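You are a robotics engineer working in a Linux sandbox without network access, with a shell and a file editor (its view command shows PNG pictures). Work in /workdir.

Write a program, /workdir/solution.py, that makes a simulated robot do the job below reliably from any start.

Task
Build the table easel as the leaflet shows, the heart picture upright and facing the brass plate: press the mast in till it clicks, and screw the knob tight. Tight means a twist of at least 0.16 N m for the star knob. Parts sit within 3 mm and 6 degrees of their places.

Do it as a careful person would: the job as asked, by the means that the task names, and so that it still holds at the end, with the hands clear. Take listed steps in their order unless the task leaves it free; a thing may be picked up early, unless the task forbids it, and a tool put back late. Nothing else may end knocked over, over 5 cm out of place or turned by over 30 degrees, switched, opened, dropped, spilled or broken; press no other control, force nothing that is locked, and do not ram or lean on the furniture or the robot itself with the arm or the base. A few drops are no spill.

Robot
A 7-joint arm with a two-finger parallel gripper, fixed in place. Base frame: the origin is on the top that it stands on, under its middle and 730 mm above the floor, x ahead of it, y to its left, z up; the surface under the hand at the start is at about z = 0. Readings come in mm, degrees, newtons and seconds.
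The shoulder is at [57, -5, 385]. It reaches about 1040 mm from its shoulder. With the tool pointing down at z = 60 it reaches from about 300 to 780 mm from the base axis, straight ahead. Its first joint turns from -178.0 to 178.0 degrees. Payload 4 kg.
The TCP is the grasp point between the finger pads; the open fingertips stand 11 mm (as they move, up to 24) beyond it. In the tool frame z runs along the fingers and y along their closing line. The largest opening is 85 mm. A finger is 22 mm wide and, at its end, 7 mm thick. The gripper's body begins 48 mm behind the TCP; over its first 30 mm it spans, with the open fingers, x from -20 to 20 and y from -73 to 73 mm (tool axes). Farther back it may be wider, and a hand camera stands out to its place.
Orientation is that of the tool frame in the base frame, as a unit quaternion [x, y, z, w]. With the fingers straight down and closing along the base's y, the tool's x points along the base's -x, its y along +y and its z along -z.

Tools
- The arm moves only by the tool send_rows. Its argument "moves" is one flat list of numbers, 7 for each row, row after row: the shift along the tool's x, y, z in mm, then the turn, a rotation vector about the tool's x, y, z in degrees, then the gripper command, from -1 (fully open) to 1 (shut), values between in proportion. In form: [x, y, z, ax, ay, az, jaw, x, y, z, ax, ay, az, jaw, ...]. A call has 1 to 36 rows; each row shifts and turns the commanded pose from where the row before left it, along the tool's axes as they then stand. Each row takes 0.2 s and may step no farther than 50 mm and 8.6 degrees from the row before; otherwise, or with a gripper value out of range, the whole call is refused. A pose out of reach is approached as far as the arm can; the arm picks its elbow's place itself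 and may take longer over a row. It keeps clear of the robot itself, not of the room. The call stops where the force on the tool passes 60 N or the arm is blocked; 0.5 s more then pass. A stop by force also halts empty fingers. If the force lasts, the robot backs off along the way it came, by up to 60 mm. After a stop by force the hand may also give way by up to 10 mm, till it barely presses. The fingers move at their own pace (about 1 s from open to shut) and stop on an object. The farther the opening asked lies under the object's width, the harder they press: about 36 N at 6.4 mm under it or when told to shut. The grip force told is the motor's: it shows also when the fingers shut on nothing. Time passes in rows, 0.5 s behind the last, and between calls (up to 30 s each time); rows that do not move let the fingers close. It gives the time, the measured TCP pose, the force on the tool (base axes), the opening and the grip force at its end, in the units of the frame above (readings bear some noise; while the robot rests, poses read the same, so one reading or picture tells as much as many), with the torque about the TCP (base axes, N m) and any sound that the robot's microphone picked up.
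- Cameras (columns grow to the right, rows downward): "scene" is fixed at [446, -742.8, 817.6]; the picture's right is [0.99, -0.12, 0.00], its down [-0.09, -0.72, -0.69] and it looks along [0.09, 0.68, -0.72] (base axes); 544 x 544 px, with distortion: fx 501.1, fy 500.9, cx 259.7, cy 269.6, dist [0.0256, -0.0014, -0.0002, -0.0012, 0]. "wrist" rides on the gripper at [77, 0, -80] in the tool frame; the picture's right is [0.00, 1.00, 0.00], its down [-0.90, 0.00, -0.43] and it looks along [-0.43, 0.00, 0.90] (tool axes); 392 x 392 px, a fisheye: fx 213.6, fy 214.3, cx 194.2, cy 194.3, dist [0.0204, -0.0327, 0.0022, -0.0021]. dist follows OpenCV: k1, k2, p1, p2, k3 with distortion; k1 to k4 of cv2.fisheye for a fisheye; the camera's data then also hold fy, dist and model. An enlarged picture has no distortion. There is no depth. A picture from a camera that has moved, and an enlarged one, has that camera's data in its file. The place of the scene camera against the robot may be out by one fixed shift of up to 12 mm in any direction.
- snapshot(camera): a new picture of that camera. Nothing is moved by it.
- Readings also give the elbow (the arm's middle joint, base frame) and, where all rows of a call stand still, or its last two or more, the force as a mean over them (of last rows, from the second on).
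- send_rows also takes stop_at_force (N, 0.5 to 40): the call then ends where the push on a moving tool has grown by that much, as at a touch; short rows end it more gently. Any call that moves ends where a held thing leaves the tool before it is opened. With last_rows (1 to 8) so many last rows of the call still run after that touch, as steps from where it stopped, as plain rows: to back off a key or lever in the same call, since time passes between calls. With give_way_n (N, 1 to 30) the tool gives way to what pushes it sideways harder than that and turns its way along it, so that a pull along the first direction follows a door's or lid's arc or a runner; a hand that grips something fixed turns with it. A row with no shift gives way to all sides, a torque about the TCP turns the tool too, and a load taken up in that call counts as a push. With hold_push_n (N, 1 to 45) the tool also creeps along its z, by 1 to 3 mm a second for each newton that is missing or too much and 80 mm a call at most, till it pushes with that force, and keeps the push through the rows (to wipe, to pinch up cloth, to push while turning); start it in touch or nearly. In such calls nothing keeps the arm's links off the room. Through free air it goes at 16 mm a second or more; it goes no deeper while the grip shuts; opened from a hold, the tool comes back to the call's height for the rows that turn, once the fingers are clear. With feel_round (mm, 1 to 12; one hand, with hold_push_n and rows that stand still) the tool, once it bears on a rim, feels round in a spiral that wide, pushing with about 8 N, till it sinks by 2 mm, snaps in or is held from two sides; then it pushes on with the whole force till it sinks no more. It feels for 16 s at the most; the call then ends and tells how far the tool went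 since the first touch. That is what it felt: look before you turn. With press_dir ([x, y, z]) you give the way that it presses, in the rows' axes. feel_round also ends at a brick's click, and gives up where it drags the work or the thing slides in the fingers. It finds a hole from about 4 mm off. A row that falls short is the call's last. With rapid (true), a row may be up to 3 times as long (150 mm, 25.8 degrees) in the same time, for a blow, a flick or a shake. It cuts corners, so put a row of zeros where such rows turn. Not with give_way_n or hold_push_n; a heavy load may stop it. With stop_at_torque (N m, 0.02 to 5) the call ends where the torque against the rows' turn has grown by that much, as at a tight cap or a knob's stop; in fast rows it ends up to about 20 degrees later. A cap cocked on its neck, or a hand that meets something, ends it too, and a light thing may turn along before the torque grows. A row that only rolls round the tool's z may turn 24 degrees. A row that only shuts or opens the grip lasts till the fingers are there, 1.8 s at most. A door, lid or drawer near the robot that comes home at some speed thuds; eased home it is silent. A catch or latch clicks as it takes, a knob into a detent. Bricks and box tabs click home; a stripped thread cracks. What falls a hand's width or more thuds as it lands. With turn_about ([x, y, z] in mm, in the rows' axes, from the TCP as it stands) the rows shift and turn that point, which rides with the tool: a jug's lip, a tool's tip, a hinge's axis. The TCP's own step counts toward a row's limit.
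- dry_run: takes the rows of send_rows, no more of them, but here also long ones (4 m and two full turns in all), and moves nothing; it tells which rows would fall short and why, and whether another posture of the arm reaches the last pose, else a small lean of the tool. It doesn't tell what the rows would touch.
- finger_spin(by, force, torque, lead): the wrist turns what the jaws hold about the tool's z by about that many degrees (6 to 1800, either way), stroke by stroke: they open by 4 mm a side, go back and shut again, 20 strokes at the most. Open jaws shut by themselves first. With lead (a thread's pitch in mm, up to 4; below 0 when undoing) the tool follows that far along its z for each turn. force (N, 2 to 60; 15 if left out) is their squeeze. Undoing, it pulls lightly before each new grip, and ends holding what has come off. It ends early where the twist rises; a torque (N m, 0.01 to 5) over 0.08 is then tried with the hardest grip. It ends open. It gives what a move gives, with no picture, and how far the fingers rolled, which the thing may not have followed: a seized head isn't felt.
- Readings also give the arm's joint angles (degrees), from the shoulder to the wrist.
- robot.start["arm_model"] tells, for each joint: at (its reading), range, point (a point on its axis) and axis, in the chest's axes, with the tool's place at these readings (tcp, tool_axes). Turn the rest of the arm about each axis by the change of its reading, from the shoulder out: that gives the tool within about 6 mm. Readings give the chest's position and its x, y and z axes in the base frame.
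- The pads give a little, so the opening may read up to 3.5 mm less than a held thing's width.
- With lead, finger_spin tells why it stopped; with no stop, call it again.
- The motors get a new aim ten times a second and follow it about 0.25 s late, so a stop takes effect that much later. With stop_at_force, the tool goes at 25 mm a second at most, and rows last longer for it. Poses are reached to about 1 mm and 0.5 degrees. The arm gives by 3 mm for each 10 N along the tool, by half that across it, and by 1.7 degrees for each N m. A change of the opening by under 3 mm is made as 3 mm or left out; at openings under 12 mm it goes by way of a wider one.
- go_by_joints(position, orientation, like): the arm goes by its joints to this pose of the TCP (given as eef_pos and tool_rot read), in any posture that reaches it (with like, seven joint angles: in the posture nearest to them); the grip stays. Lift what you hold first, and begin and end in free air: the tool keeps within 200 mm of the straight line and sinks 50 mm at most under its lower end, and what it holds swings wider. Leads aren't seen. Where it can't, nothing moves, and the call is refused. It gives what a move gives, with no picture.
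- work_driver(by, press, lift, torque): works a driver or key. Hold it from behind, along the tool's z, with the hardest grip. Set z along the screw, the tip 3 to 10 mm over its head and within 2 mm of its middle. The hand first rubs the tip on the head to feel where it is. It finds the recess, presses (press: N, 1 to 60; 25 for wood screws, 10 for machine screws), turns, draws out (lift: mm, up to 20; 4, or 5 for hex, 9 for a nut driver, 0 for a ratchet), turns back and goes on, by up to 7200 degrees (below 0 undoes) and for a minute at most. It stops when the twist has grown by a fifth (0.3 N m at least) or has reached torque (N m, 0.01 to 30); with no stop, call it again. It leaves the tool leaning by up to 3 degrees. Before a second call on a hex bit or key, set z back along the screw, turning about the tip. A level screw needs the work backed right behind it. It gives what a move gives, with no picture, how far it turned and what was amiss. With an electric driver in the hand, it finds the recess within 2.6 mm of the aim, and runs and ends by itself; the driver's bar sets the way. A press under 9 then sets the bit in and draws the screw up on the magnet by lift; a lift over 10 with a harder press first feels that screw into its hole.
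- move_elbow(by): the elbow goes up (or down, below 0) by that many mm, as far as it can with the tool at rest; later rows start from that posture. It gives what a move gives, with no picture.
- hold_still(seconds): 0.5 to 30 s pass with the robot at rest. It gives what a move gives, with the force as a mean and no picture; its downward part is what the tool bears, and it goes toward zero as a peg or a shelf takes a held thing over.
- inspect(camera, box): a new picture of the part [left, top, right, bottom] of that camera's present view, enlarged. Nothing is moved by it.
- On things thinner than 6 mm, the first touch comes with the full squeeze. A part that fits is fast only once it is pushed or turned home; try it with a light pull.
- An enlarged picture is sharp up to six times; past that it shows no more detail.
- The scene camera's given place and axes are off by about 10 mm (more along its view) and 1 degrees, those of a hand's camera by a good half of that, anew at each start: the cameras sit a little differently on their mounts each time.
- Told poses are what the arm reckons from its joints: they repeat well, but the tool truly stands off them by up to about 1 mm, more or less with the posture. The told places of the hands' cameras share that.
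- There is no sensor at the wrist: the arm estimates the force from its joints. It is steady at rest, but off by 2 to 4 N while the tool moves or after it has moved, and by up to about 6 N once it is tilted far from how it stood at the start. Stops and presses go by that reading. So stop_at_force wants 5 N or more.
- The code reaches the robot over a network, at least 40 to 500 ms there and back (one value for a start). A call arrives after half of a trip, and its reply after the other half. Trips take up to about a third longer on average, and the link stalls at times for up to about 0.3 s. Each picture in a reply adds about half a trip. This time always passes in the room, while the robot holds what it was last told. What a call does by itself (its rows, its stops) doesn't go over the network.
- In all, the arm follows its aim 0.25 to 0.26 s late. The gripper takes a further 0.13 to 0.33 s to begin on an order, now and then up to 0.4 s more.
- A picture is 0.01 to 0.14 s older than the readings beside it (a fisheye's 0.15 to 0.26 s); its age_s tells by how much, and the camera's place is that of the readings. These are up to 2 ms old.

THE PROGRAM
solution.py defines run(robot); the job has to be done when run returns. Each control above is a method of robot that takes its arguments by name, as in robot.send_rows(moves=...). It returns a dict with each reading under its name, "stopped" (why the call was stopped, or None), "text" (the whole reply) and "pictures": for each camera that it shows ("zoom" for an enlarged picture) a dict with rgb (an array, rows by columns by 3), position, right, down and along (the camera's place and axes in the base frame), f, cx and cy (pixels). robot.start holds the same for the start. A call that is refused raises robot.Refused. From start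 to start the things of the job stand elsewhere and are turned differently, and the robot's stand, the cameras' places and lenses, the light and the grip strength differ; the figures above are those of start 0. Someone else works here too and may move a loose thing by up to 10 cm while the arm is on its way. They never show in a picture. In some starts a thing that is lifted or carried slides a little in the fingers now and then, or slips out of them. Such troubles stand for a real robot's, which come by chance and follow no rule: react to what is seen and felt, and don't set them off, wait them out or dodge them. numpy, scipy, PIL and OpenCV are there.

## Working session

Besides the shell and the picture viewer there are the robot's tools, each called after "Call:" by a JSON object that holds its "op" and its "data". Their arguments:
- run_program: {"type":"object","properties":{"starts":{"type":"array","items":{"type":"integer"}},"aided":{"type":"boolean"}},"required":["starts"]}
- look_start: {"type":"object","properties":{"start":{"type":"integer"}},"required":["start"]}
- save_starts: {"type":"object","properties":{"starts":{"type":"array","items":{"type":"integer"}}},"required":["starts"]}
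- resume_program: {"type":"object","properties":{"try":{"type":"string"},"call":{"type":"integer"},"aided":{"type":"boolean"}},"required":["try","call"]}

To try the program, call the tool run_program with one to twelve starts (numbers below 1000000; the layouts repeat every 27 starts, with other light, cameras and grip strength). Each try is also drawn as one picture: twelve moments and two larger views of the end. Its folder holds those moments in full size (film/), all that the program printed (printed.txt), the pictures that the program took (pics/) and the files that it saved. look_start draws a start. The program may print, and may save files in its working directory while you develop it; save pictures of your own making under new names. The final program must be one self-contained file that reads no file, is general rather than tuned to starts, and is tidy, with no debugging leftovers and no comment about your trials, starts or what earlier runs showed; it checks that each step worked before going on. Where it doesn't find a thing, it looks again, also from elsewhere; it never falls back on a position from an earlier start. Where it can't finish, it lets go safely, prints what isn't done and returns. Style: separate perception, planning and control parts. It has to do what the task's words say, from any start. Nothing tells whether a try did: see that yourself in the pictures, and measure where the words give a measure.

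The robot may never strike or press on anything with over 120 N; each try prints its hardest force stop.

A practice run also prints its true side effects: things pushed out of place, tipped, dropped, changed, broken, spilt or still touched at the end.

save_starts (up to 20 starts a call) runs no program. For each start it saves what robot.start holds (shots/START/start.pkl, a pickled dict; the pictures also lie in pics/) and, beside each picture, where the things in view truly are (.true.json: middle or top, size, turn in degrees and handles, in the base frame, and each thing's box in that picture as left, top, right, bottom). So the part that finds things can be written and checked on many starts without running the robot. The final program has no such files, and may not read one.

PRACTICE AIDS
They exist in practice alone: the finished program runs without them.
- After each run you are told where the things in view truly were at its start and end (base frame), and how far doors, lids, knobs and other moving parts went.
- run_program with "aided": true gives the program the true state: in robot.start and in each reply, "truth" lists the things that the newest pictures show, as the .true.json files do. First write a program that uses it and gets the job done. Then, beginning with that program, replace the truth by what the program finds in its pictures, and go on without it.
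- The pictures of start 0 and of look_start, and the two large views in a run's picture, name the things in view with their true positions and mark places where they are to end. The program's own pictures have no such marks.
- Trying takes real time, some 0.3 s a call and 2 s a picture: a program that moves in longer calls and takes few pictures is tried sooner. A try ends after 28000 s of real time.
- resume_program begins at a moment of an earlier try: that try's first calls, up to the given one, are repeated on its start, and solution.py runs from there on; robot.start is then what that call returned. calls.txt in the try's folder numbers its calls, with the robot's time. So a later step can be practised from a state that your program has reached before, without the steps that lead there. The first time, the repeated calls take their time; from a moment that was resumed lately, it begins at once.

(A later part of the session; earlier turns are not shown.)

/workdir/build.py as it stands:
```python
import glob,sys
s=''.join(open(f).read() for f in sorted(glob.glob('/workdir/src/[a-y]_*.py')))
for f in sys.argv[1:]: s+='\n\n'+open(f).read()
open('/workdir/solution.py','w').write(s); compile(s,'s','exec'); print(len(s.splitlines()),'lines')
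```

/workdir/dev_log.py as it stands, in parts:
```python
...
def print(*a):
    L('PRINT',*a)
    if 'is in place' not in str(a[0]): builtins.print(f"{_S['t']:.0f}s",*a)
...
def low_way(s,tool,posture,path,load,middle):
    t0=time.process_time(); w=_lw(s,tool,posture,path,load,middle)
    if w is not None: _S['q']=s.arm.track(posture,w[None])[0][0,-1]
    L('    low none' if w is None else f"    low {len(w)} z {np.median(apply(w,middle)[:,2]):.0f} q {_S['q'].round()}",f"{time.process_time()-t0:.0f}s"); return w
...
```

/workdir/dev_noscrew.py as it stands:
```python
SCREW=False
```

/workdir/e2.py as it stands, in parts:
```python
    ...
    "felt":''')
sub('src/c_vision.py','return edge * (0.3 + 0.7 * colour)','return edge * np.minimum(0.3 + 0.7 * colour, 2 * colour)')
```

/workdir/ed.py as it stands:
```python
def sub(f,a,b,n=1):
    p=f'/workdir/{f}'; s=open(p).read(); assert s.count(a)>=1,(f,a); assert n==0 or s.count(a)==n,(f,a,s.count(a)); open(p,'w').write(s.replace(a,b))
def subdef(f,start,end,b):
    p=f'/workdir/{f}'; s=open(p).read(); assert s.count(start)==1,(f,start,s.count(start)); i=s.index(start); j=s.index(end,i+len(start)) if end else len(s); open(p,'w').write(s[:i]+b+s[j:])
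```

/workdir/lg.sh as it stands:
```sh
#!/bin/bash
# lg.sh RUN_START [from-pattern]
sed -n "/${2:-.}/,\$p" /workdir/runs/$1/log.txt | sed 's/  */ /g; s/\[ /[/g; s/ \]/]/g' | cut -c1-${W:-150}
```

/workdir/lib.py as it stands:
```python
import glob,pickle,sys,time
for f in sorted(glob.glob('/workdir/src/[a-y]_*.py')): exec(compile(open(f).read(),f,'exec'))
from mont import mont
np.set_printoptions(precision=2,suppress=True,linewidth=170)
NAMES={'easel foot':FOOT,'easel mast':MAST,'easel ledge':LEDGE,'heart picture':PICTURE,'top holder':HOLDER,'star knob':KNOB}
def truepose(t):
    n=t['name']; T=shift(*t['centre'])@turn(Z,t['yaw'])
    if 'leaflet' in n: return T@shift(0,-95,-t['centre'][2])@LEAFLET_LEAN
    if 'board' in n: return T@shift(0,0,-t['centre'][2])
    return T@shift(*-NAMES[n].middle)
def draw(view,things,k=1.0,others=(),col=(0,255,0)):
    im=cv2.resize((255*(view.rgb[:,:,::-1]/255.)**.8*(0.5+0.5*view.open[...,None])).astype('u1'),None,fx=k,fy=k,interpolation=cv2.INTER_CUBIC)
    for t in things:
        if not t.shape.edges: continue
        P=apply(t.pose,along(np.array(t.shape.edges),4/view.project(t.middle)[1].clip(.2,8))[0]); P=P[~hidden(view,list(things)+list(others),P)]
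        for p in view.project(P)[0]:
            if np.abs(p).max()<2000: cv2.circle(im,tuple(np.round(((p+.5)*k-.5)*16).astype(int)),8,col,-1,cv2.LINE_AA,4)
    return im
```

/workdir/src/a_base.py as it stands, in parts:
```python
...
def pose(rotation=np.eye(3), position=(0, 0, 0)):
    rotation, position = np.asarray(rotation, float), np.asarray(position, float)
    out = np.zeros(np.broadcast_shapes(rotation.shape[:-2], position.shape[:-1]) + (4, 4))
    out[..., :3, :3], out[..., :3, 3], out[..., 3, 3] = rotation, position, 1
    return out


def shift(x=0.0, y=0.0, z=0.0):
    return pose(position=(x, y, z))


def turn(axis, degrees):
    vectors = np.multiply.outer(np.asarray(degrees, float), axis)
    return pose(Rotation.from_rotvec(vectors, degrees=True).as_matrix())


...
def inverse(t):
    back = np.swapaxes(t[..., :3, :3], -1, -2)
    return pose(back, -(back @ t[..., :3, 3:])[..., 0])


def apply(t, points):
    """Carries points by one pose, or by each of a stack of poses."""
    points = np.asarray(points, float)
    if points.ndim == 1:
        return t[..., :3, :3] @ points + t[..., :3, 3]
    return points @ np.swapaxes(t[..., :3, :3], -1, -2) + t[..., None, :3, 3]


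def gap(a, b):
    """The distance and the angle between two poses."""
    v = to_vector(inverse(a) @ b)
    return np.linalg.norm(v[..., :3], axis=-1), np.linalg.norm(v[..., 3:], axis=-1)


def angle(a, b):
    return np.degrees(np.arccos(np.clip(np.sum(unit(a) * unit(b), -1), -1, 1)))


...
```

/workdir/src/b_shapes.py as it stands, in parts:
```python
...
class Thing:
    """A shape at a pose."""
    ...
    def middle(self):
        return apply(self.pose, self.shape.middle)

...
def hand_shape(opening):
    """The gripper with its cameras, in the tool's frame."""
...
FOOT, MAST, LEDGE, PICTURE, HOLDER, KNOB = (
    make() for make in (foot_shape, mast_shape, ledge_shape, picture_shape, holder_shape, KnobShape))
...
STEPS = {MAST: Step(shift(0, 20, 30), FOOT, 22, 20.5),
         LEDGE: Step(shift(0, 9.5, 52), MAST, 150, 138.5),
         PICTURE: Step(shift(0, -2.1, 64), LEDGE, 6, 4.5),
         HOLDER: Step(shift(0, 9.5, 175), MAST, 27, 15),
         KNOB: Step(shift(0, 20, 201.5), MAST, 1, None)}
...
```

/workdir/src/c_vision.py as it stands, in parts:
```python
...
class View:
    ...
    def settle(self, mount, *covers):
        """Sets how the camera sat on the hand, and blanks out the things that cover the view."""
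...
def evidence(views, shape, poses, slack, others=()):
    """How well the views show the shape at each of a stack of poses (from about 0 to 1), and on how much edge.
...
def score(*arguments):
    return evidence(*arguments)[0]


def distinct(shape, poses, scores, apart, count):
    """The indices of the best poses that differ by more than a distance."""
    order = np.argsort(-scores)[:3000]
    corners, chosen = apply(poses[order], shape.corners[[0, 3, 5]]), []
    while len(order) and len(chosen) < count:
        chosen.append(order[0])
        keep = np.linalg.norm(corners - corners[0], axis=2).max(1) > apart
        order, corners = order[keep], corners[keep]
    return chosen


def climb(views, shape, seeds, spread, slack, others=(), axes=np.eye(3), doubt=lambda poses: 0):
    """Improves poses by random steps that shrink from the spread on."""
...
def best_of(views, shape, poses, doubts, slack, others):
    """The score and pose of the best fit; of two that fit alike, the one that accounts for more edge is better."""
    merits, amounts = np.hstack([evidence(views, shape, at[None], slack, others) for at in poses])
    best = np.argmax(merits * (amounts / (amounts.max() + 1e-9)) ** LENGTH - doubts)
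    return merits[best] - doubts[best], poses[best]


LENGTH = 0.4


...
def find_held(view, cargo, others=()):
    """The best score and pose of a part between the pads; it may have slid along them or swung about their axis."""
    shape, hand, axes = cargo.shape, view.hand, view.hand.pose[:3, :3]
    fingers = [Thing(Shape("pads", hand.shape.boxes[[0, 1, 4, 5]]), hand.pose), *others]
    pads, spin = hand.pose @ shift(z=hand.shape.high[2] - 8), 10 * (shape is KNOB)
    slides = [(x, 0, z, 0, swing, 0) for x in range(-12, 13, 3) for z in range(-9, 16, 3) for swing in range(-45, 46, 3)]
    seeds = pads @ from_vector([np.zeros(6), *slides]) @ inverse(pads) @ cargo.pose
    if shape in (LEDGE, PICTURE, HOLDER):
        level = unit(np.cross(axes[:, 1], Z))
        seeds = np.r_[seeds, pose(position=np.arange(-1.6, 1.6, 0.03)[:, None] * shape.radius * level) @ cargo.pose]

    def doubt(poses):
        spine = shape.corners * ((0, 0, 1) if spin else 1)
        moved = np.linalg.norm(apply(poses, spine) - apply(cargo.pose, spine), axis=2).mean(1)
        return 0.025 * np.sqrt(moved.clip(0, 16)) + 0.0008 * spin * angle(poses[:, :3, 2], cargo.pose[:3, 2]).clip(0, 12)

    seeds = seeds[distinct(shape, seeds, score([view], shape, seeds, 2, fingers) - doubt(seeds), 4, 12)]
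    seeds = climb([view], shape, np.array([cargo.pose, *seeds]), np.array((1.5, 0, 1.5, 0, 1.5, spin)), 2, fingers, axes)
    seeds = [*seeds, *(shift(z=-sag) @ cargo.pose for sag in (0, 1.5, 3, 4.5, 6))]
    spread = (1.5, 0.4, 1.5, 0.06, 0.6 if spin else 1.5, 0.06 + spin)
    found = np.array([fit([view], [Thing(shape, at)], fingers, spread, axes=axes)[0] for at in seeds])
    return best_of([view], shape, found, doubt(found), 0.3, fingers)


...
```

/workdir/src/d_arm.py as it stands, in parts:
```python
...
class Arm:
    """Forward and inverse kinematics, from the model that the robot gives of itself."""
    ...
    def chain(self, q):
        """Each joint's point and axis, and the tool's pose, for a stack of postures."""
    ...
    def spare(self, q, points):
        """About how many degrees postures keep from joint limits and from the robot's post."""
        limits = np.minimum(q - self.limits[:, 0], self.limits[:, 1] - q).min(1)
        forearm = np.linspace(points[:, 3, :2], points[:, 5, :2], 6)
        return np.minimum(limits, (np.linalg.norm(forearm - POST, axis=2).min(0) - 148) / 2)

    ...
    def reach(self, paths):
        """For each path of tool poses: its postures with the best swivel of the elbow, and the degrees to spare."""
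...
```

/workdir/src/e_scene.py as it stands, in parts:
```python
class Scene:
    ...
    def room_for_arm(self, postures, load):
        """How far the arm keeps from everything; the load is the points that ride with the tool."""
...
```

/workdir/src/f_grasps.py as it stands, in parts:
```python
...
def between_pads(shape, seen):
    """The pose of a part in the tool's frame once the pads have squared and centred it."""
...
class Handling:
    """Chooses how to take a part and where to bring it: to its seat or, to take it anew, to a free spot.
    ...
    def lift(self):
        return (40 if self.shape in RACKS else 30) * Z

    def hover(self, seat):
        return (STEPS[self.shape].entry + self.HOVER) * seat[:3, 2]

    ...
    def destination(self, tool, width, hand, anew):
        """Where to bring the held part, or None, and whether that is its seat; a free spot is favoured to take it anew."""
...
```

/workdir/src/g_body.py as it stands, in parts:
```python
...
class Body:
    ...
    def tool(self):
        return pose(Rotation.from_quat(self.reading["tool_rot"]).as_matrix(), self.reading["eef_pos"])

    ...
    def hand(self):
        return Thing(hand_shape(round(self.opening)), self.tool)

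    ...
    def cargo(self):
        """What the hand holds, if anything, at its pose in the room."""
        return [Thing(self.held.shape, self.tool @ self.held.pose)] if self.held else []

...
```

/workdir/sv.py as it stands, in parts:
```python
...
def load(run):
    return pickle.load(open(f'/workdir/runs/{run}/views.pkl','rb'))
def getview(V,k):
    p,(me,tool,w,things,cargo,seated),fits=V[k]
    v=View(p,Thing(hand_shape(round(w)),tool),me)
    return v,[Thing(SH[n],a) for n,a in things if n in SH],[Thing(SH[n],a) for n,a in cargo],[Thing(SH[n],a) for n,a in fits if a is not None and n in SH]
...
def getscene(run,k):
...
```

```bash
cd /workdir && export OMP_NUM_THREADS=1 OPENBLAS_NUM_THREADS=1 && python3 - <<'E'
from ed import *
sub('src/c_vision.py','''    merits, amounts = np.hstack([evidence(views, shape, at[None], slack, others) for at in poses])
    best = np.argmax(merits * (amounts / (amounts.max() + 1e-9)) ** LENGTH - doubts)
    return merits[best] - doubts[best], poses[best]


LENGTH = 0.4
''','''    merits, amounts = np.hstack([evidence(views, shape, at[None], slack, others) for at in poses])
    best = np.argmax(weighed(merits, amounts) - doubts)
    return merits[best] - doubts[best], poses[best]
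''')
sub('src/c_vision.py','''def distinct(shape''','''def weighed(merits, amounts):
    """Scores of rival poses, in which of two that fit alike the one that accounts for more edge is better."""
    return merits * (amounts / (amounts.max() + 1e-9)) ** 0.4


def distinct(shape''')
sub('src/c_vision.py','''"""The score and pose of the best fit; of two that fit alike, the one that accounts for more edge is better."""''','''"""The score and pose of the best of some fits."""''')
sub('src/c_vision.py','''    seeds = seeds[distinct(shape, seeds, score([view], shape, seeds, 2, fingers) - doubt(seeds), 4, 12)]
    seeds = climb([view], shape, np.array([cargo.pose, *seeds]), np.array((1.5, 0, 1.5, 0, 1.5, spin)), 2, fingers, axes)
    seeds = [*seeds, *(shift(z=-sag) @ cargo.pose for sag in (0, 1.5, 3, 4.5, 6))]
''','''    seeds = seeds[distinct(shape, seeds, weighed(*evidence([view], shape, seeds, 2, fingers)) - doubt(seeds), 4, 12)]
    seeds = climb([view], shape, np.array([cargo.pose, *seeds]), np.array((1.5, 0, 1.5, 0, 1.5, spin)), 2, fingers, axes)
    seeds = [*seeds, *(shift(z=-sag) @ cargo.pose for sag in (0, 1.5, 3, 4.5, 6))]
    seeds += [pads @ turn(Y, swing) @ inverse(pads) @ cargo.pose for swing in (-9, -6, -3, 3, 6, 9)]
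''')
E
cat > t21.py <<'E'
from sv import *
for run,k in [a.split(':') for a in sys.argv[1:]]:
    k=int(k); V=load(run); v,things,cargo,fits=getview(V,k); v.settle(V[k][1][0]); c=cargo[0]; t0=time.process_time()
    m,at=find_held(v,Thing(c.shape,v.hand.pose@between_pads(c.shape,inverse(v.hand.pose)@c.pose)),[t for t in things if t.shape in STEPS or t.shape is FOOT])
    t=next(t for n,t in V[k][1][5][1].items() if NAMES.get(n) is c.shape)
    print(run,k,round(m,2),apply(at,c.shape.middle)-t['centre'],angle(at[:3,2],Z).round(1),t['tilt'],round(time.process_time()-t0,1))
E
python3 t21.py 023_start40:30 021_start44:39; python3 sv.py 021_start44 38 39 39r; W=170 ./lg.sh 021_start44 "GRASP picture" | head -30
```

```text
023_start40 30 0.27 [-0.3   0.39 -0.29] 6.1 6 0.9
021_start44 39 0.38 [-0.13  0.28 -0.39] 2.2 2 0.6
 241 GRASP picture [-39. 0. 83.5] lean 8 w16 +32
 248 swing [734. 200. 192.] [14. 63. 1. 41. -8. 72. -122.] dq 1.0 
 251 search picture n=1 v38 0.54 [752.2 250. 67.4] err [0.2 -0. -0.6] yaw -0.5 tilt 0.1/0 1s
 251 GRASP picture [-39. 0. 83.5] lean 8 w16 +32
 260 grip 16.1 39.9 [-1.7, -1.3, 0.0] 
 264 in hand v39 [0.1 0.3 4.5 0. 3.1 0.] 0.44 err [0.2 1.8 -3.3] yaw -0.2 tilt 3.1/2
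 264 DEST [449.5 114.8 63.5] True
 270 swing [494. 80. 303.] [3. 27. -0. 92. -10. 67. -61.] dq 2.0 
 273 in hand v40 [0.4 -0.3 -1. -0. -0.4 -0.] 0.42 err [-0.9 0.7 -1.5] yaw -0.2 tilt 0.8/1
 273 easel v41 0.30 err [-0.1 -0.7 0.] yaw -0.1 tilt 0.1/0 mast [0. -0.1 0. -0. -0. 0.] ledge [-0.1 0.1 0. -0. -0. -0.]
 273 DEST [449.8 115. 64.] True
 278 line 3 8.0 off [0.8 0.3 0.] 0.4 F [0.8 0.2 -3.1] 
 286 helix off [0.6 -0.2 0.3] F [0.3 1.3 -1.8] 
 287 in hand v42 [0.3 0. -0.8 0. -0.3 0.] 0.41 err [0.3 0.3 -1.4] yaw 0.2 tilt 0.6/1
 289 line 9 6.0 off [0.9 -0.6 7.2] 0.5 F [0. 0.8 -0.5] STOP 
 296 swing [542. 145. 306.] [17. 54. -2. 46. 2. 108. 2.] dq 2.0 
 297 search picture n=1 v43 0.46 [450.6 114.9 122.4] err [0.6 -0.1 -0.6] yaw 0.1 tilt 0.6/0 1s
 297 easel v44 0.29 err [0.5 -0.3 -0.3] yaw -0.1 tilt 0.0/0 mast [0. -0. -0. 0. 0. -0.] ledge [-0.2 -0. -0. -0. -0. -0.2]
 297 sits v45 True [-0.8 0.8 0.1 0.6 0.1 0.2] 0.50 err [0.5 -0.1 -0.7] yaw 0.1 tilt 0.6/0
 297 PRINT The picture is in place.
 297 GRASP top holder [0. 0. 9.] lean 0 w53 +24
 306 swing [692. 253. 115.] [22. 68. 2. 44. -1. 68. -64.] dq 2.0 
 309 search top holder n=1 v46 0.52 [691.9 252.9 17.7] err [-0.1 -0.1 -0.3] yaw -0.5 tilt 0.0/0 1s
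 309 GRASP top holder [0. 0. 9.] lean 0 w53 +24
 319 grip 52.8 39.1 [-0.7, 0.0, -1.4] 
 322 in hand v47 [0.2 0.2 -0.3 -0. -0.1 0.] 0.58 err [0.5 -0.4 -0.1] yaw -0.3 tilt 0.3/0
 322 DEST [440. 110.2 174.7] True
 328 swing [440. 111. 294.] [17. 19. 2. 106. -1. 56. -77.] dq 1.0 
 330 in hand v48 [-0.1 0. 0. -0. 0.3 0.] 0.56 err [0.1 0.2 0.2] yaw 0.3 tilt 0.5/0
 330 easel v49 0.33 err [0.5 -1.1 0.3] yaw -0.1 tilt 0.1/0 mast [-0. 0.1 0. -0. -0. 0.] ledge [0.1 -0.2 0. -0. 0. -0.3] picture [-0.3 -0.1 0. -0.2 0.1 -0.2]
```

View /workdir/v/sv.png

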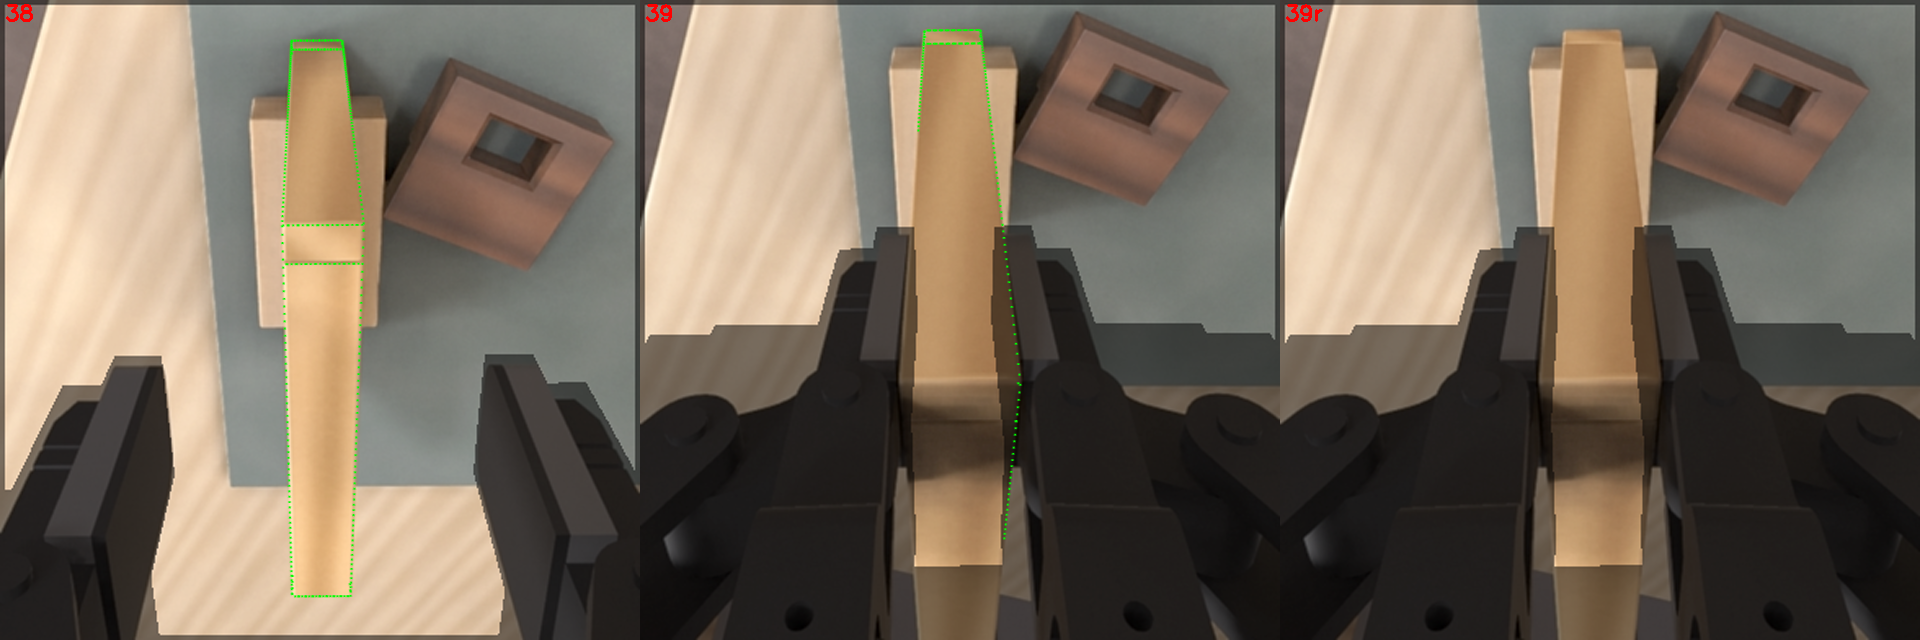

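```bash
cd /workdir && python3 build.py dev_noscrew.py dev_log.py
```

```text
2192 lines
```

Call:
{"op": "run_program", "data": {"starts": [63,67,68,46,47,48], "aided": true}}

```text
start 63: the program ran to its end; ended at 803 s after 229 calls; force stops 0; side effects: none; picture: runs/024_start63/film.png
truly, at the start (base frame, mm): easel foot middle [452.0, 42.0, 26.0], turned 8.0 degrees; easel ledge middle [205.0, -65.0, 18.0], turned -134.0 degrees; heart picture middle [707.0, 196.0, 68.0], turned 56.0 degrees; top holder middle [593.0, 133.0, 16.0], turned 81.0 degrees; easel mast middle [315.0, -224.0, 95.0], turned 39.0 degrees; star knob middle [378.0, -88.0, 11.0], turned -159.0 degrees; easel leaflet middle [312.0, 296.0, 133.0], turned 43.0 degrees
truly, at the end (base frame, mm): easel foot middle [452.0, 42.0, 26.0], turned 8.0 degrees; easel ledge middle [242.0, 123.0, 63.0], turned -50.0 degrees; heart picture middle [707.0, 196.0, 68.0], turned 56.0 degrees; top holder middle [593.0, 133.0, 16.0], turned 81.0 degrees; easel mast middle [449.0, 62.0, 116.0], turned 7.0 degrees; star knob middle [378.0, -88.0, 11.0], turned -159.0 degrees
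201s The ledge: it slipped out of the fingers.
342s The ledge: there is no place to look from.
379s The ledge: there is no place to look from.
419s The ledge: there is no place to look from.
455s The ledge: there is no place to look from.
553s The ledge: there is no place to look from.
591s The ledge: there is no place to look from.
700s The ledge: there is no place to look from.
737s The ledge: there is no place to look from.
776s The ledge: there is no place to look from.
776s Giving up: the ledge could not be fitted. Not done: ledge, picture, top holder, star knob.

start 67: the program ran to its end; ended at 429 s after 196 calls; force stops 0; side effects: none; picture: runs/024_start67/film.png
truly, at the start (base frame, mm): easel foot middle [628.0, 83.0, 26.0], turned -176.0 degrees; easel ledge middle [412.0, -61.0, 18.0], turned -27.0 degrees; heart picture middle [869.0, 210.0, 68.0], turned 46.0 degrees; top holder middle [722.0, 236.0, 18.0], turned -21.0 degrees; easel mast middle [484.0, -164.0, 95.0], turned 54.0 degrees; star knob middle [370.0, -133.0, 20.0], turned -180.0 degrees; easel leaflet middle [398.0, 239.0, 133.0], turned 47.0 degrees; mast board middle [406.0, -145.0, 17.0], turned 54.0 degrees
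truly, at the end (base frame, mm): easel foot middle [628.0, 83.0, 26.0], turned -176.0 degrees; easel ledge middle [629.0, 73.0, 61.0], turned -177.0 degrees; heart picture middle [629.0, 84.0, 123.0], turned -176.0 degrees; top holder middle [629.0, 73.0, 184.0], turned -176.0 degrees; easel mast middle [629.0, 63.0, 116.0], turned 4.0 degrees; star knob middle [629.0, 63.0, 212.0], turned 135.0 degrees; easel leaflet middle [398.0, 239.0, 133.0], turned 47.0 degrees; picture board middle [825.0, 280.0, 15.0], turned 46.0 degrees; mast board middle [405.0, -144.0, 17.0], turned 55.0 degrees

start 68: the program ran to its end; ended at 394 s after 177 calls; force stops 0; side effects: none; picture: runs/024_start68/film.png
truly, at the start (base frame, mm): easel foot middle [475.0, 47.0, 26.0], turned -110.0 degrees; easel ledge middle [206.0, -164.0, 18.0], turned 24.0 degrees; heart picture middle [769.0, 170.0, 68.0], turned 56.0 degrees; top holder middle [560.0, 244.0, 15.0], turned 171.0 degrees; easel mast middle [304.0, -205.0, 95.0], turned 35.0 degrees; star knob middle [247.0, -241.0, 20.0], turned -54.0 degrees; mast board middle [236.0, -160.0, 17.0], turned 35.0 degrees
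truly, at the end (base frame, mm): easel foot middle [475.0, 47.0, 26.0], turned -109.0 degrees; easel ledge middle [484.0, 44.0, 61.0], turned -109.0 degrees; heart picture middle [473.0, 48.0, 123.0], turned -109.0 degrees; top holder middle [484.0, 43.0, 184.0], turned -109.0 degrees; easel mast middle [493.0, 40.0, 116.0], turned 71.0 degrees; star knob middle [493.0, 40.0, 212.0], turned -99.0 degrees; easel leaflet middle [272.0, 269.0, 133.0], turned 39.0 degrees; picture board middle [714.0, 231.0, 15.0], turned 56.0 degrees; mast board middle [236.0, -160.0, 17.0], turned 35.0 degrees

start 46: the program ran to its end; ended at 464 s after 186 calls; force stops 0; side effects: none; picture: runs/024_start46/film.png
truly, at the start (base frame, mm): easel foot middle [498.0, 10.0, 26.0], turned -128.0 degrees; easel ledge middle [652.0, -161.0, 18.0], turned -128.0 degrees; heart picture middle [432.0, 253.0, 68.0], turned 132.0 degrees; top holder middle [315.0, 182.0, 18.0], turned 14.0 degrees; easel mast middle [751.0, -128.0, 95.0], turned 123.0 degrees; star knob middle [829.0, -186.0, 20.0], turned -34.0 degrees; easel leaflet middle [352.0, -237.0, 133.0], turned 128.0 degrees; mast board middle [704.0, -193.0, 17.0], turned 123.0 degrees; picture board middle [359.0, 214.0, 15.0], turned 132.0 degrees
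truly, at the end (base frame, mm): easel foot middle [498.0, 10.0, 26.0], turned -128.0 degrees; easel ledge middle [505.0, 4.0, 61.0], turned -128.0 degrees; heart picture middle [496.0, 12.0, 123.0], turned -128.0 degrees; top holder middle [505.0, 4.0, 184.0], turned -128.0 degrees; easel mast middle [513.0, -3.0, 116.0], turned 52.0 degrees; star knob middle [513.0, -3.0, 212.0], turned -59.0 degrees; easel leaflet middle [352.0, -237.0, 133.0], turned 128.0 degrees; picture board middle [359.0, 214.0, 15.0], turned 132.0 degrees; mast board middle [702.0, -195.0, 17.0], turned 123.0 degrees
162s The ledge: the fingers didn't shut on it.

start 47: the program ran to its end; ended at 446 s after 184 calls; force stops 0; side effects: none; picture: runs/024_start47/film.png
truly, at the start (base frame, mm): easel foot middle [519.0, 85.0, 26.0], turned -92.0 degrees; easel ledge middle [206.0, -86.0, 18.0], turned 155.0 degrees; heart picture middle [750.0, 209.0, 68.0], turned 49.0 degrees; top holder middle [657.0, 332.0, 18.0], turned -158.0 degrees; easel mast middle [339.0, -173.0, 95.0], turned 47.0 degrees; star knob middle [310.0, -297.0, 11.0], turned -81.0 degrees; easel leaflet middle [257.0, 271.0, 133.0], turned 46.0 degrees
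truly, at the end (base frame, mm): easel foot middle [519.0, 85.0, 26.0], turned -92.0 degrees; easel ledge middle [529.0, 84.0, 61.0], turned -92.0 degrees; heart picture middle [517.0, 85.0, 123.0], turned -92.0 degrees; top holder middle [529.0, 84.0, 184.0], turned -92.0 degrees; easel mast middle [539.0, 84.0, 116.0], turned 88.0 degrees; star knob middle [539.0, 84.0, 212.0], turned -141.0 degrees; picture board middle [703.0, 276.0, 15.0], turned 49.0 degrees; easel leaflet middle [257.0, 271.0, 133.0], turned 46.0 degrees

start 48: the program ran to its end; ended at 500 s after 209 calls; force stops 0; side effects: none; picture: runs/024_start48/film.png
truly, at the start (base frame, mm): easel foot middle [525.0, 65.0, 26.0], turned 128.0 degrees; easel ledge middle [370.0, -4.0, 18.0], turned -32.0 degrees; heart picture middle [737.0, 237.0, 68.0], turned 38.0 degrees; top holder middle [676.0, 149.0, 18.0], turned 123.0 degrees; easel mast middle [362.0, -150.0, 95.0], turned 38.0 degrees; star knob middle [342.0, -265.0, 11.0], turned -138.0 degrees; mast board middle [292.0, -110.0, 17.0], turned 38.0 degrees
truly, at the end (base frame, mm): easel foot middle [525.0, 65.0, 26.0], turned 128.0 degrees; easel ledge middle [518.0, 59.0, 61.0], turned 127.0 degrees; heart picture middle [527.0, 66.0, 123.0], turned 127.0 degrees; top holder middle [518.0, 59.0, 184.0], turned 127.0 degrees; easel mast middle [509.0, 53.0, 116.0], turned 127.0 degrees; star knob middle [509.0, 53.0, 212.0], turned -163.0 degrees; easel leaflet middle [263.0, 286.0, 133.0], turned 46.0 degrees; mast board middle [292.0, -110.0, 17.0], turned 38.0 degrees; picture board middle [704.0, 313.0, 15.0], turned 38.0 degrees
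364s The top holder: it slipped out of the fingers.
```

```bash
cd /workdir; W=190 ./lg.sh 024_start63 "GRASP ledge" | head -50; for s in 67 68 46 47 48; do echo == $s; grep -E "low|arrived|PRINT.*:" runs/024_start$s/log.txt | sed 's/  */ /g' | cut -c1-110; done
```

```text
 127 GRASP ledge [0. 0. 14.] lean 38 w52.8 +24
 152 swing [244. -21. 150.] [41. 44. 29. 129. -0. 44. -147.] dq 1.0 
 156 search ledge n=1 v19 0.51 [204.9 -65.4 18.6] err [-0.1 -0.4 0.6] yaw -0.2 tilt 0.0/0 1s
 156 way [1163. -91. 535. 366.] 
 165 grip 52.9 38.4 [0.8, 0.9, 0.1] 
 168 in hand v20 [-0.1 -0.7 0.4 -0. 0.1 0.] 0.44 err [-0. -0.4 0.7] yaw -0.2 tilt 0.3/0
 168 DEST [575. 275. 9.1] False
 168 low none 2s
 192 REFUSED go_by_joints it found no way there; nothing moved
 192 REFUSED go_by_joints it found no way there; nothing moved
 196 swing [239. 58. 188.] [41. 32. 35. 129. -19. 53. -75.] dq 1.0 
 200 swing [286. 133. 160.] [44. 33. 35. 130. -40. 44. -28.] dq 26.0 the held thing left the tool; the commanded pose is now the measured one thud
 201 PRINT The ledge: it slipped out of the fingers.
 205 swing [300. 156. 328.] [36. 2. 3. 120. -0. 58. 8.] dq 3.0 
 206 search ledge n=1 v21 0.17 [191.1 85.3 23.3] err [-50.9 -37.7 -39.7] yaw 33.9 tilt 102.1/55 2s
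 218 swing [246. 105. 414.] [24. -13. -4. 116. -1. 77. -167.] dq 5.0 
 220 search ledge n=2 v22 0.25 [476.2 62.1 78.] err [234.2 -60.9 15.] yaw 52.9 tilt 90.0/55 4s
 234 swing [436. -84. 498.] [-4. 1. 10. 90. -1. 78. 1.] dq 10.0 
 235 search ledge n=4 v26 0.21 [592.6 -106.1 26.1] err [350.6 -229.1 -36.9] yaw 94.7 tilt 90.0/55 9s
 247 swing [401. 177. 498.] [17. 2. -10. 89. -0. 78. 1.] dq 10.0 
 249 search ledge n=8 v30 0.25 [220.4 134.2 9.2] err [-21.6 11.2 -53.8] yaw 5.8 tilt 0.0/55 19s
 271 swing [441. 49. 497.] [6. 2. -0. 89. -1. 79. 1.] dq 0.0 
 272 search ledge n=12 v34 0.32 [222.4 136.2 9.2] err [-19.6 13.2 -53.8] yaw 4.7 tilt 0.0/55 28s
 302 swing [318. -284. 498.] [-48. 2. 1. 89. -1. 78. 1.] dq 1.0 
 303 search ledge n=16 v38 0.32 [222.4 136.2 9.2] err [-19.6 13.2 -53.8] yaw 4.7 tilt 0.0/55 36s
 340 swing [240. 340. 498.] [46. 2. -16. 88. -0. 79. 0.] dq 16.0 
 342 search ledge n=20 v42 0.30 [221.3 135.3 9.2] err [-20.7 12.3 -53.8] yaw 5.2 tilt 0.0/55 48s
 342 PRINT The ledge: there is no place to look from.
 342 GRASP ledge [50. 0. 14.] lean 30 w52.8 +32
 376 swing [291. 65. 148.] [-6. 38. 3. 126. -28. 45. -12.] dq 0.0 
 379 search ledge n=1 v43 0.04 [223.4 134.3 8.3] err [-18.6 11.3 -54.7] yaw 7.1 tilt 7.4/55 1s
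 379 PRINT The ledge: there is no place to look from.
 385 swing [436. -86. 498.] [-12. 2. 2. 89. -1. 79. 2.] dq 2.0 
 386 search ledge n=4 v47 0.22 [593.7 -104.7 26.1] err [351.7 -227.7 -36.9] yaw 94.6 tilt 90.0/55 7s
 397 swing [402. 177. 497.] [24. 2. -2. 89. -0. 78. 1.] dq 2.0 
 398 search ledge n=8 v51 0.21 [534.2 315.7 25.6] err [292.2 192.7 -37.4] yaw 105.9 tilt 88.9/55 17s
 417 swing [442. 49. 498.] [13. 2. 7. 89. -1. 79. 2.] dq 7.0 
 419 search ledge n=12 v55 0.37 [226.5 138.9 9.2] err [-15.5 15.9 -53.8] yaw -178.9 tilt 180.0/55 26s
 419 PRINT The ledge: there is no place to look from.
 419 GRASP ledge [-50. 0. 4.] lean 30 w52.8 +32
 452 swing [291. 64. 148.] [-7. 37. 3. 128. -30. 44. -12.] dq 0.0 
 455 search ledge n=1 v56 0.06 [237. 136.4 9.] err [-5. 13.4 -54.] yaw 176.0 tilt 180.0/55 1s
 455 PRINT The ledge: there is no place to look from.
 461 swing [436. -85. 498.] [-12. 2. 2. 89. -1. 79. 2.] dq 2.0 
 462 search ledge n=4 v60 0.21 [534.7 315. 26.1] err [292.7 192. -36.9] yaw 105.9 tilt 90.0/55 7s
 472 swing [402. 177. 497.] [24. 2. -2. 89. -1. 78. 1.] dq 2.0 
 473 search ledge n=8 v64 0.21 [532.2 311.6 26.1] err [290.2 188.6 -36.9] yaw 105.9 tilt 88.8/55 16s
 490 swing [442. 48. 497.] [13. 1. 7. 90. -1. 78. 2.] dq 7.0 
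 491 search ledge n=12 v68 0.31 [223. 136.8 9.1] err [-19. 13.8 -53.9] yaw 4.2 tilt 0.0/55 26s
 517 swing [319. -285. 498.] [-39. 1. 10. 90. -2. 78. 2.] dq 10.0 
== 67
 92 low none 1s
 158 low 40 z 78 q [ 40. 34. 47. 104. -40. 40. -150.] 6s
 175 arrived dq [ 0. 0. 0. -0. -0. 0. 0.]
 224 low 33 z 166 q [-26. 62. -13. 59. -5. 78. -40.] 3s
 236 arrived dq [-0. 0. -1. -0. 1. -0. -1.]
 262 low none 8s
 325 low 40 z 48 q [ 25. 46. 35. 73. -26. 68. 15.] 7s
 342 arrived dq [ 0. 0. 0. 0. -0. 0. 0.]
 387 low 22 z 131 q [ 32. 51. 55. 73. -41. 76. 25.] 3s
 396 arrived dq [ 0. 0. 0. -0. -0. 0. -0.]
== 68
 97 low 16 z 166 q [-17. 34. -33. 103. 24. 49. 133.] 2s
 103 arrived dq [ 0. -0. 1. -0. -1. 0. 1.]
 156 low none 1s
 217 low none 8s
 286 low 62 z 77 q [ 49. 41. 68. 106. -43. 64. -73.] 4s
 304 arrived dq [ 0. -1. -0. 0. 1. -1. -0.]
 350 low 24 z 120 q [ 24. 28. 34. 106. -29. 53. -85.] 3s
 359 arrived dq [-1. -1. -2. -0. 1. -0. -1.]
== 46
 100 low 15 z 162 q [ 11. 33. 16. 99. -7. 52. -121.] 1s
 107 arrived dq [ 0. 0. -0. -0. -0. 0. -0.]
 162 PRINT The ledge: the fingers didn't shut on it.
 200 low 20 z 153 q [-17. 22. -0. 115. -24. 40. -92.] 4s
 210 arrived dq [-0. 0. -1. 0. 0. -0. -1.]
 264 low 26 z 137 q [-13. 39. -28. 101. 24. 46. 25.] 10s
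 282 arrived dq [ 0. 0. 0. -0. -0. 0. 0.]
 343 low 51 z 47 q [ 18. 30. 26. 102. -16. 52. 67.] 8s
 364 arrived dq [-1. 0. -0. -0. -0. 0. 0.]
 414 low 25 z 101 q [-17. 23. -15. 113. -1. 32. 27.] 3s
 424 arrived dq [-1. -0. -1. 1. 0. -1. 0.]
== 47
 109 low 16 z 165 q [ 2. 36. -13. 94. 9. 51. 70.] 2s
 115 arrived dq [-1. -0. -1. 0. 0. 0. -0.]
 189 low 33 z 49 q [35. 39. 16. 85. 6. 64. 64.] 3s
 200 arrived dq [ 0. 0. -0. -0. 0. 0. -0.]
 256 low none 7s
 327 low none 3s
 400 low 29 z 70 q [ 7. 34. 4. 88. -10. 61. -60.] 4s
 411 arrived dq [ 1. 0. 2. 0. -1. -0. 1.]
== 48
 130 low 18 z 165 q [-11. 34. -26. 100. 18. 50. 104.] 2s
 137 arrived dq [ 1. 0. 1. -0. -1. 0. 1.]
 213 low none 2s
 283 low 24 z 137 q [ -8. 40. -19. 94. 17. 48. -72.] 8s
 298 arrived dq [ 0. -0. 0. 0. -0. 0. 0.]
 353 low 17 z 186 q [ 9. 30. 2. 98. -1. 52. 120.] 5s
 364 PRINT The top holder: it slipped out of the fingers.
 397 low 15 z 209 q [ 5. 29. -2. 101. 1. 50. 29.] 6s
 407 arrived dq [-1. -0. -1. 0. 0. -0. -0.]
 454 low 25 z 94 q [ 43. 37. 57. 101. -36. 61. 33.] 4s
 465 arrived dq [ 1. 0. 0. -0. -0. 0. 0.]
```

View /workdir/runs/024_start63/film.png

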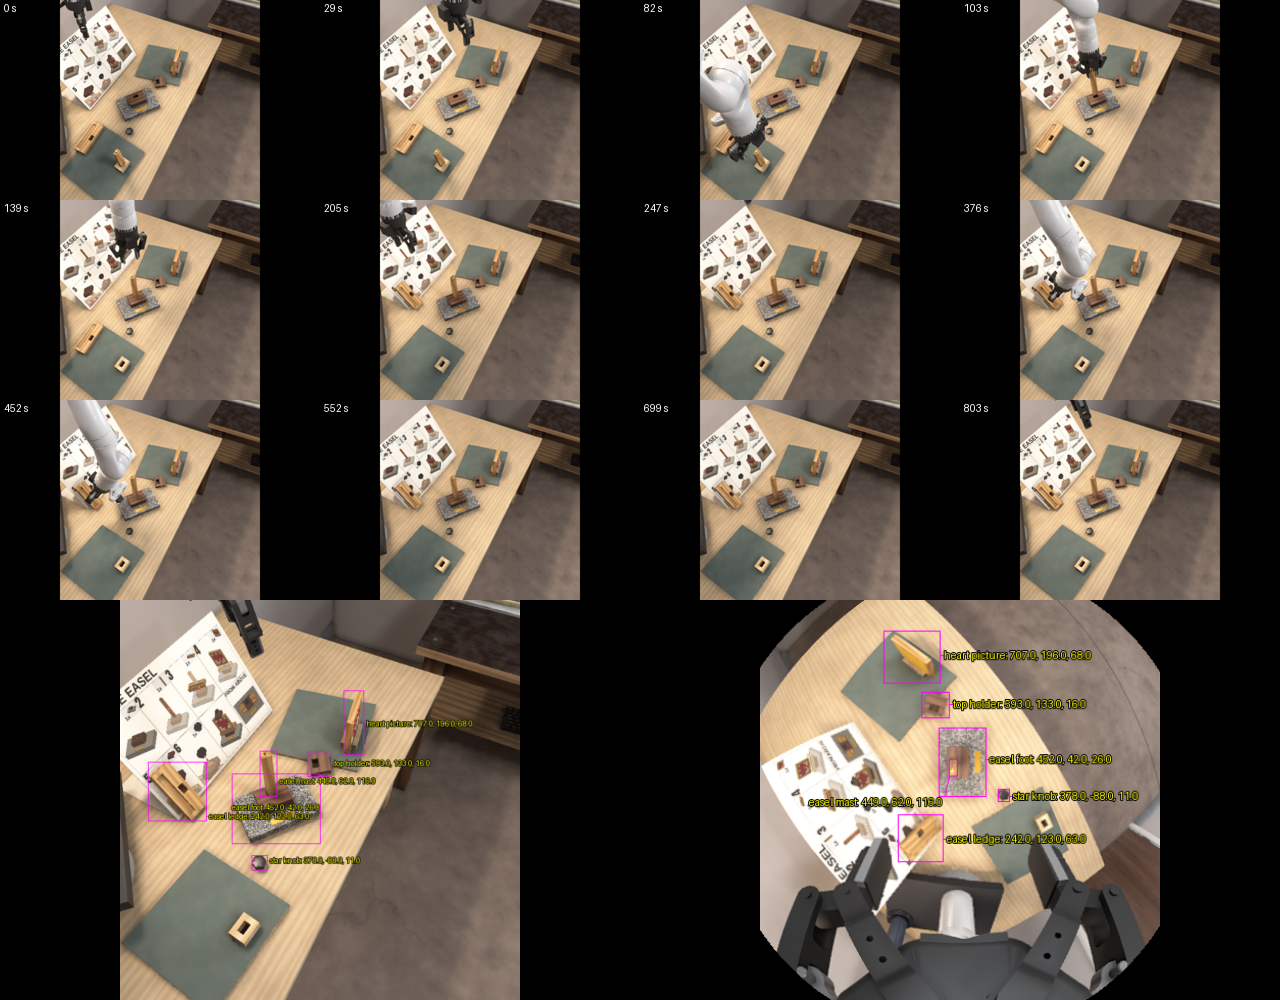

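```bash
cd /workdir && W=190 ./lg.sh 024_start48 "GRASP top holder" | head -32; echo; W=190 ./lg.sh 024_start46 "GRASP ledge" | head -16
```

```text
 326 GRASP top holder [0. 0. 16.] lean 7 w53 +32
 335 swing [682. 135. 113.] [8. 64. -2. 55. -6. 64. 116.] dq 2.0 
 338 search top holder n=1 v46 0.50 [675.2 149.8 18.3] err [-0.8 0.8 0.3] yaw -0.6 tilt 0.0/0 1s
 338 way [451. -278. 71. -274. 181. -498. -59. -542.] 
 338 GRASP top holder [0. 0. 9.] lean 0 w53 +24
 350 grip 53.3 27.3 [-3.1, 0.4, 1.0] 
 353 in hand v47 [-0.2 0.5 0.2 -0. 0.1 0.] 0.30 err [-0.9 0.9 0.5] yaw -0.7 tilt 0.4/0
 353 DEST [517.2 59.6 174.8] True
 353 low 17 z 186 q [9. 30. 2. 98. -1. 52. 120.] 5s
 364 PRINT The top holder: it slipped out of the fingers.
 366 swing [585. 169. 344.] [17. 36. -1. 68. 0. 77. 122.] dq 1.0 
 367 search top holder n=1 v48 0.50 [610.9 155.6 8.9] err [-1.1 -0.4 -0.1] yaw -0.2 tilt 0.0/0 1s
 376 swing [581. 149. 124.] [16. 50. 1. 86. -1. 45. 5.] dq 1.0 
 377 search top holder n=1 v49 0.55 [612.1 155.8 9.] err [0.1 -0.2 -0.] yaw -0.3 tilt 0.0/0 1s
 377 way [419. -266. 30. -277. 127. -540. -24. -526.] 
 377 GRASP top holder [0. 13. 9.] lean 0 w56 +32
 381 swing [601. 149. 105.] [15. 53. 0. 81. -0. 45. 18.] dq 1.0 
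 384 search top holder n=1 v50 0.62 [612. 156.2 9.1] err [0. 0.2 0.1] yaw -0.1 tilt 0.0/0 1s
 384 way [460. -241. 80. -239. 217. -556. 7. -540.] 
 394 grip 56.1 27.5 [-2.7, 0.3, 1.5] 
 397 in hand v51 [0.5 0.7 -0. -0. -0.8 0.] 0.54 err [0.8 -0.7 -0.4] yaw -0.1 tilt 0.9/0
 397 DEST [517.2 59.6 174.8] True
 397 low 15 z 209 q [5. 29. -2. 101. 1. 50. 29.] 6s
 407 arrived dq [-1. -0. -1. 0. 0. -0. -0.]
 409 in hand v52 [0.1 0. -0.1 0. 0.3 -0.] 0.55 err [0.9 -0.4 0.8] yaw -0.8 tilt 0.4/1
 409 easel v53 0.32 err [0.5 -0.5 0.2] yaw -1.9 tilt 0.1/0 mast [0. 0. -0. 0. 0. 0.] ledge [0.2 0.1 0. 0. -0. -0.2] picture [-0.1 -0.3 0. -0.1 0. -0.1]
 409 DEST [518.1 58.6 175.2] True
 415 line 13 8.0 off [0.3 -0.4 -0.4] 0.4 F [-2.6 -0.6 0.7] 
 423 helix off [0.3 0.3 -0.2] F [-2.2 0. -1.3] 
 424 in hand v54 [-0. -0. 0. -0. 0.1 -0.] 0.48 err [0.4 -0.1 0.5] yaw -0.6 tilt 0.2/1
 426 line 18 6.0 off [0.2 0.3 7.8] 0.3 F [-2.4 -0.3 -0.8] STOP 
 431 easel v55 0.29 err [0.4 -0.4 0.1] yaw -2.0 tilt 0.2/0 mast [0.1 0. 0. -0. 0.1 0.] ledge [0.2 -0. -0. -0. -0. -0.1] picture [-0.2 -0.3 -0.1 -0.1 0. -0.1]

 132 GRASP ledge [50. 0. 12.] lean 15 w52.8 +32
 142 swing [607. -221. 165.] [-28. 50. 3. 77. -22. 53. -84.] dq 3.0 
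 146 search ledge n=1 v19 0.28 [650.2 -163. 18.1] err [-0.8 -0. 0.1] yaw 0.4 tilt 0.0/0 1s
 146 way [967. -85. 491. 316.] 
 157 grip 8.0 36.2 [-0.1, -1.0, 20.4] 
 162 PRINT The ledge: the fingers didn't shut on it.
 162 GRASP ledge [40. 0. 14.] lean 30 w52.8 +32
 171 swing [596. -234. 107.] [-39. 58. 0. 80. -40. 50. -60.] dq 0.0 
 174 search ledge n=1 v20 0.49 [675.9 -193.8 18.] err [-0.1 -0.8 -0.] yaw -0.4 tilt 0.0/0 1s
 174 way [693. 100. 370. 250.] 
 174 search ledge n=1 v21 0.51 [675.7 -193.8 18.1] err [-0.3 -0.8 0.1] yaw -0.4 tilt 0.0/0 1s
 174 way [828. 96. 513. 391.] 
 174 GRASP ledge [50. 0. 12.] lean 15 w52.8 +32
 183 swing [636. -258. 114.] [-31. 61. 1. 64. -20. 57. -79.] dq 1.0 
 186 search ledge n=1 v22 0.28 [675.8 -193.9 18.2] err [-0.2 -0.9 0.2] yaw -0.4 tilt 0.0/0 1s
 186 way [942. -86. 489. 306.] 
```

```bash
cd /workdir && export OMP_NUM_THREADS=1 OPENBLAS_NUM_THREADS=1 && cat > t22.py <<'E'
from sv import *
_tr=Arm.track
def track(s,q,paths):
    P,sp=_tr(s,q,paths); s.last=(q,paths,P,sp); return P,sp
Arm.track=track
for a in sys.argv[1:]:
    run,name=a.split(':'); V=load(run)
    k=next(k for k,v in enumerate(V) if v[1][4] and name in v[1][4][0][0])
    sc,tool,w,(c,)=getscene(run,k); held=Thing(c.shape,inverse(tool)@c.pose); t=inverse(held.pose)
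    H=Handling(sc,c.shape); goal,final=H.destination(t,w,tool,False)
    path=H.path(goal,t,H.hover(goal) if final else H.lift(),H.twist*final)[::-1]
    load_=np.vstack([hand_shape(round(w)).points,apply(held.pose,c.shape.points)]); q=sc.arm.reach(tool[None,None])[0][0,0]
    sc.arm.last=None; way=sc.low_way(tool,q,path,load_,held.middle)
    print(a,'from',c.middle.round(),'to',(path[0]@shift(*held.middle))[:3,3].round(),'q',q.round(),'goalq',sc.arm.reach(path[None])[0][0,0].round(),'OK' if way is not None else 'NONE')
    if sc.arm.last is None: print('  no free way'); continue
    _,paths,P,sp=sc.arm.last
    for j in np.argsort(-sp)[:3]:
        joints,_,tools=sc.arm.chain(P[j]); err=gap(tools,paths[j])[0]; s=np.minimum(sc.arm.spare(P[j],joints),P[j][:,3]-6); i=np.argmax(err>1) if err.max()>1 else s.argmin()
        print('  n',len(sp),'spare',sp[j].round(),'at',i,'of',len(err),'err',err[i].round(1),P[j][i].round(),'room',sc.room_for_arm(P[j],np.array([[0,0,-150]])).round() if sp[j]>0 else '')
print(sc.arm.limits.T)
E
python3 t22.py 024_start63:ledge 024_start67:mast 024_start67:pict 024_start68:ledge 024_start68:pict 024_start47:pict 024_start47:holder 024_start48:ledge
```

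```text
024_start63:ledge from [206. -66.  49.] to [575. 275.  48.] q [ -4.  61. -25. 134.  62.  46. 145.] goalq [  31.   60.   25.  110. -114.   47.  145.] NONE
  no free way
024_start67:mast from [ 483. -163.  135.] to [628.  63. 160.] q [-21.  34.   0. 102.   0.  44. -99.] goalq [  31.   52.   50.   75.  -40.   71. -155.] NONE
  n 30 spare 1.0 at 32 of 33 err 0.0 [  15.   43.   17.   71.  -12.   68. -174.] room 50.0
  n 30 spare 0.0 at 32 of 33 err 0.0 [  14.   43.   16.   71.  -11.   68. -175.] room 50.0
  n 30 spare 0.0 at 32 of 33 err 0.0 [  14.   43.   15.   71.  -11.   68. -175.] room 50.0
024_start67:pict from [868. 211. 106.] to [575. -75.  98.] q [   7.   72.    0.   34.  -17.   58. -135.] goalq [-20.  61.   0.  61. -15.  76. -34.] OK
  n 30 spare 19.0 at 23 of 62 err 0.0 [-34.  66. -14.  35.   0.  98. -34.] room 50.0
  n 30 spare 19.0 at 23 of 62 err 0.0 [-34.  66. -14.  35.   0.  98. -34.] room 50.0
  n 30 spare 11.0 at 25 of 62 err 0.0 [-33.  64. -12.  30.  -2. 106. -34.] room 50.0
024_start68:ledge from [ 207. -163.   50.] to [482.  44. 234.] q [-41.  50. -25. 136.  75.  31. -29.] goalq [  7.  24.  25. 114. -34.  48. -69.] NONE
  no free way
024_start68:pict from [768. 170. 108.] to [472.  47. 152.] q [  11.   69.    0.   34.   -0.   76. -135.] goalq [ 11.  32.   0. 107.  -0.  41.  60.] NONE
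  no free way
024_start47:pict from [751. 208. 107.] to [517.  84. 150.] q [  15.   67.    0.   39.    0.   74. -146.] goalq [15. 37.  0. 98.  0. 45. 73.] NONE
  no free way
024_start47:holder from [657. 332.  47.] to [528.  84. 233.] q [ 15.  80. -50.  43.  53.  72. 154.] goalq [  10.   32.    0.   95.   -0.   54. -102.] NONE
  n 30 spare -2.0 at 5 of 37 err 0.0 [  3.  75. -54.  57.  56.  70. 177.] room 
  n 30 spare -2.0 at 5 of 37 err 0.0 [  3.  75. -54.  57.  56.  70. 177.] room 
  n 30 spare -3.0 at 11 of 37 err 0.0 [   4.   64.  -58.   49.   50.   86. -178.] room 
024_start48:ledge from [370.  -5.  48.] to [516.  61. 233.] q [ -7.  57.   0.  94.  -3.  57. -25.] goalq [ 30.  27.   0. 109.  33.  47.  72.] NONE
  no free way
[[-175. -126. -175.    2. -175. -117. -175.]
 [ 175.  126.  175.  145.  175.  117.  175.]]
```

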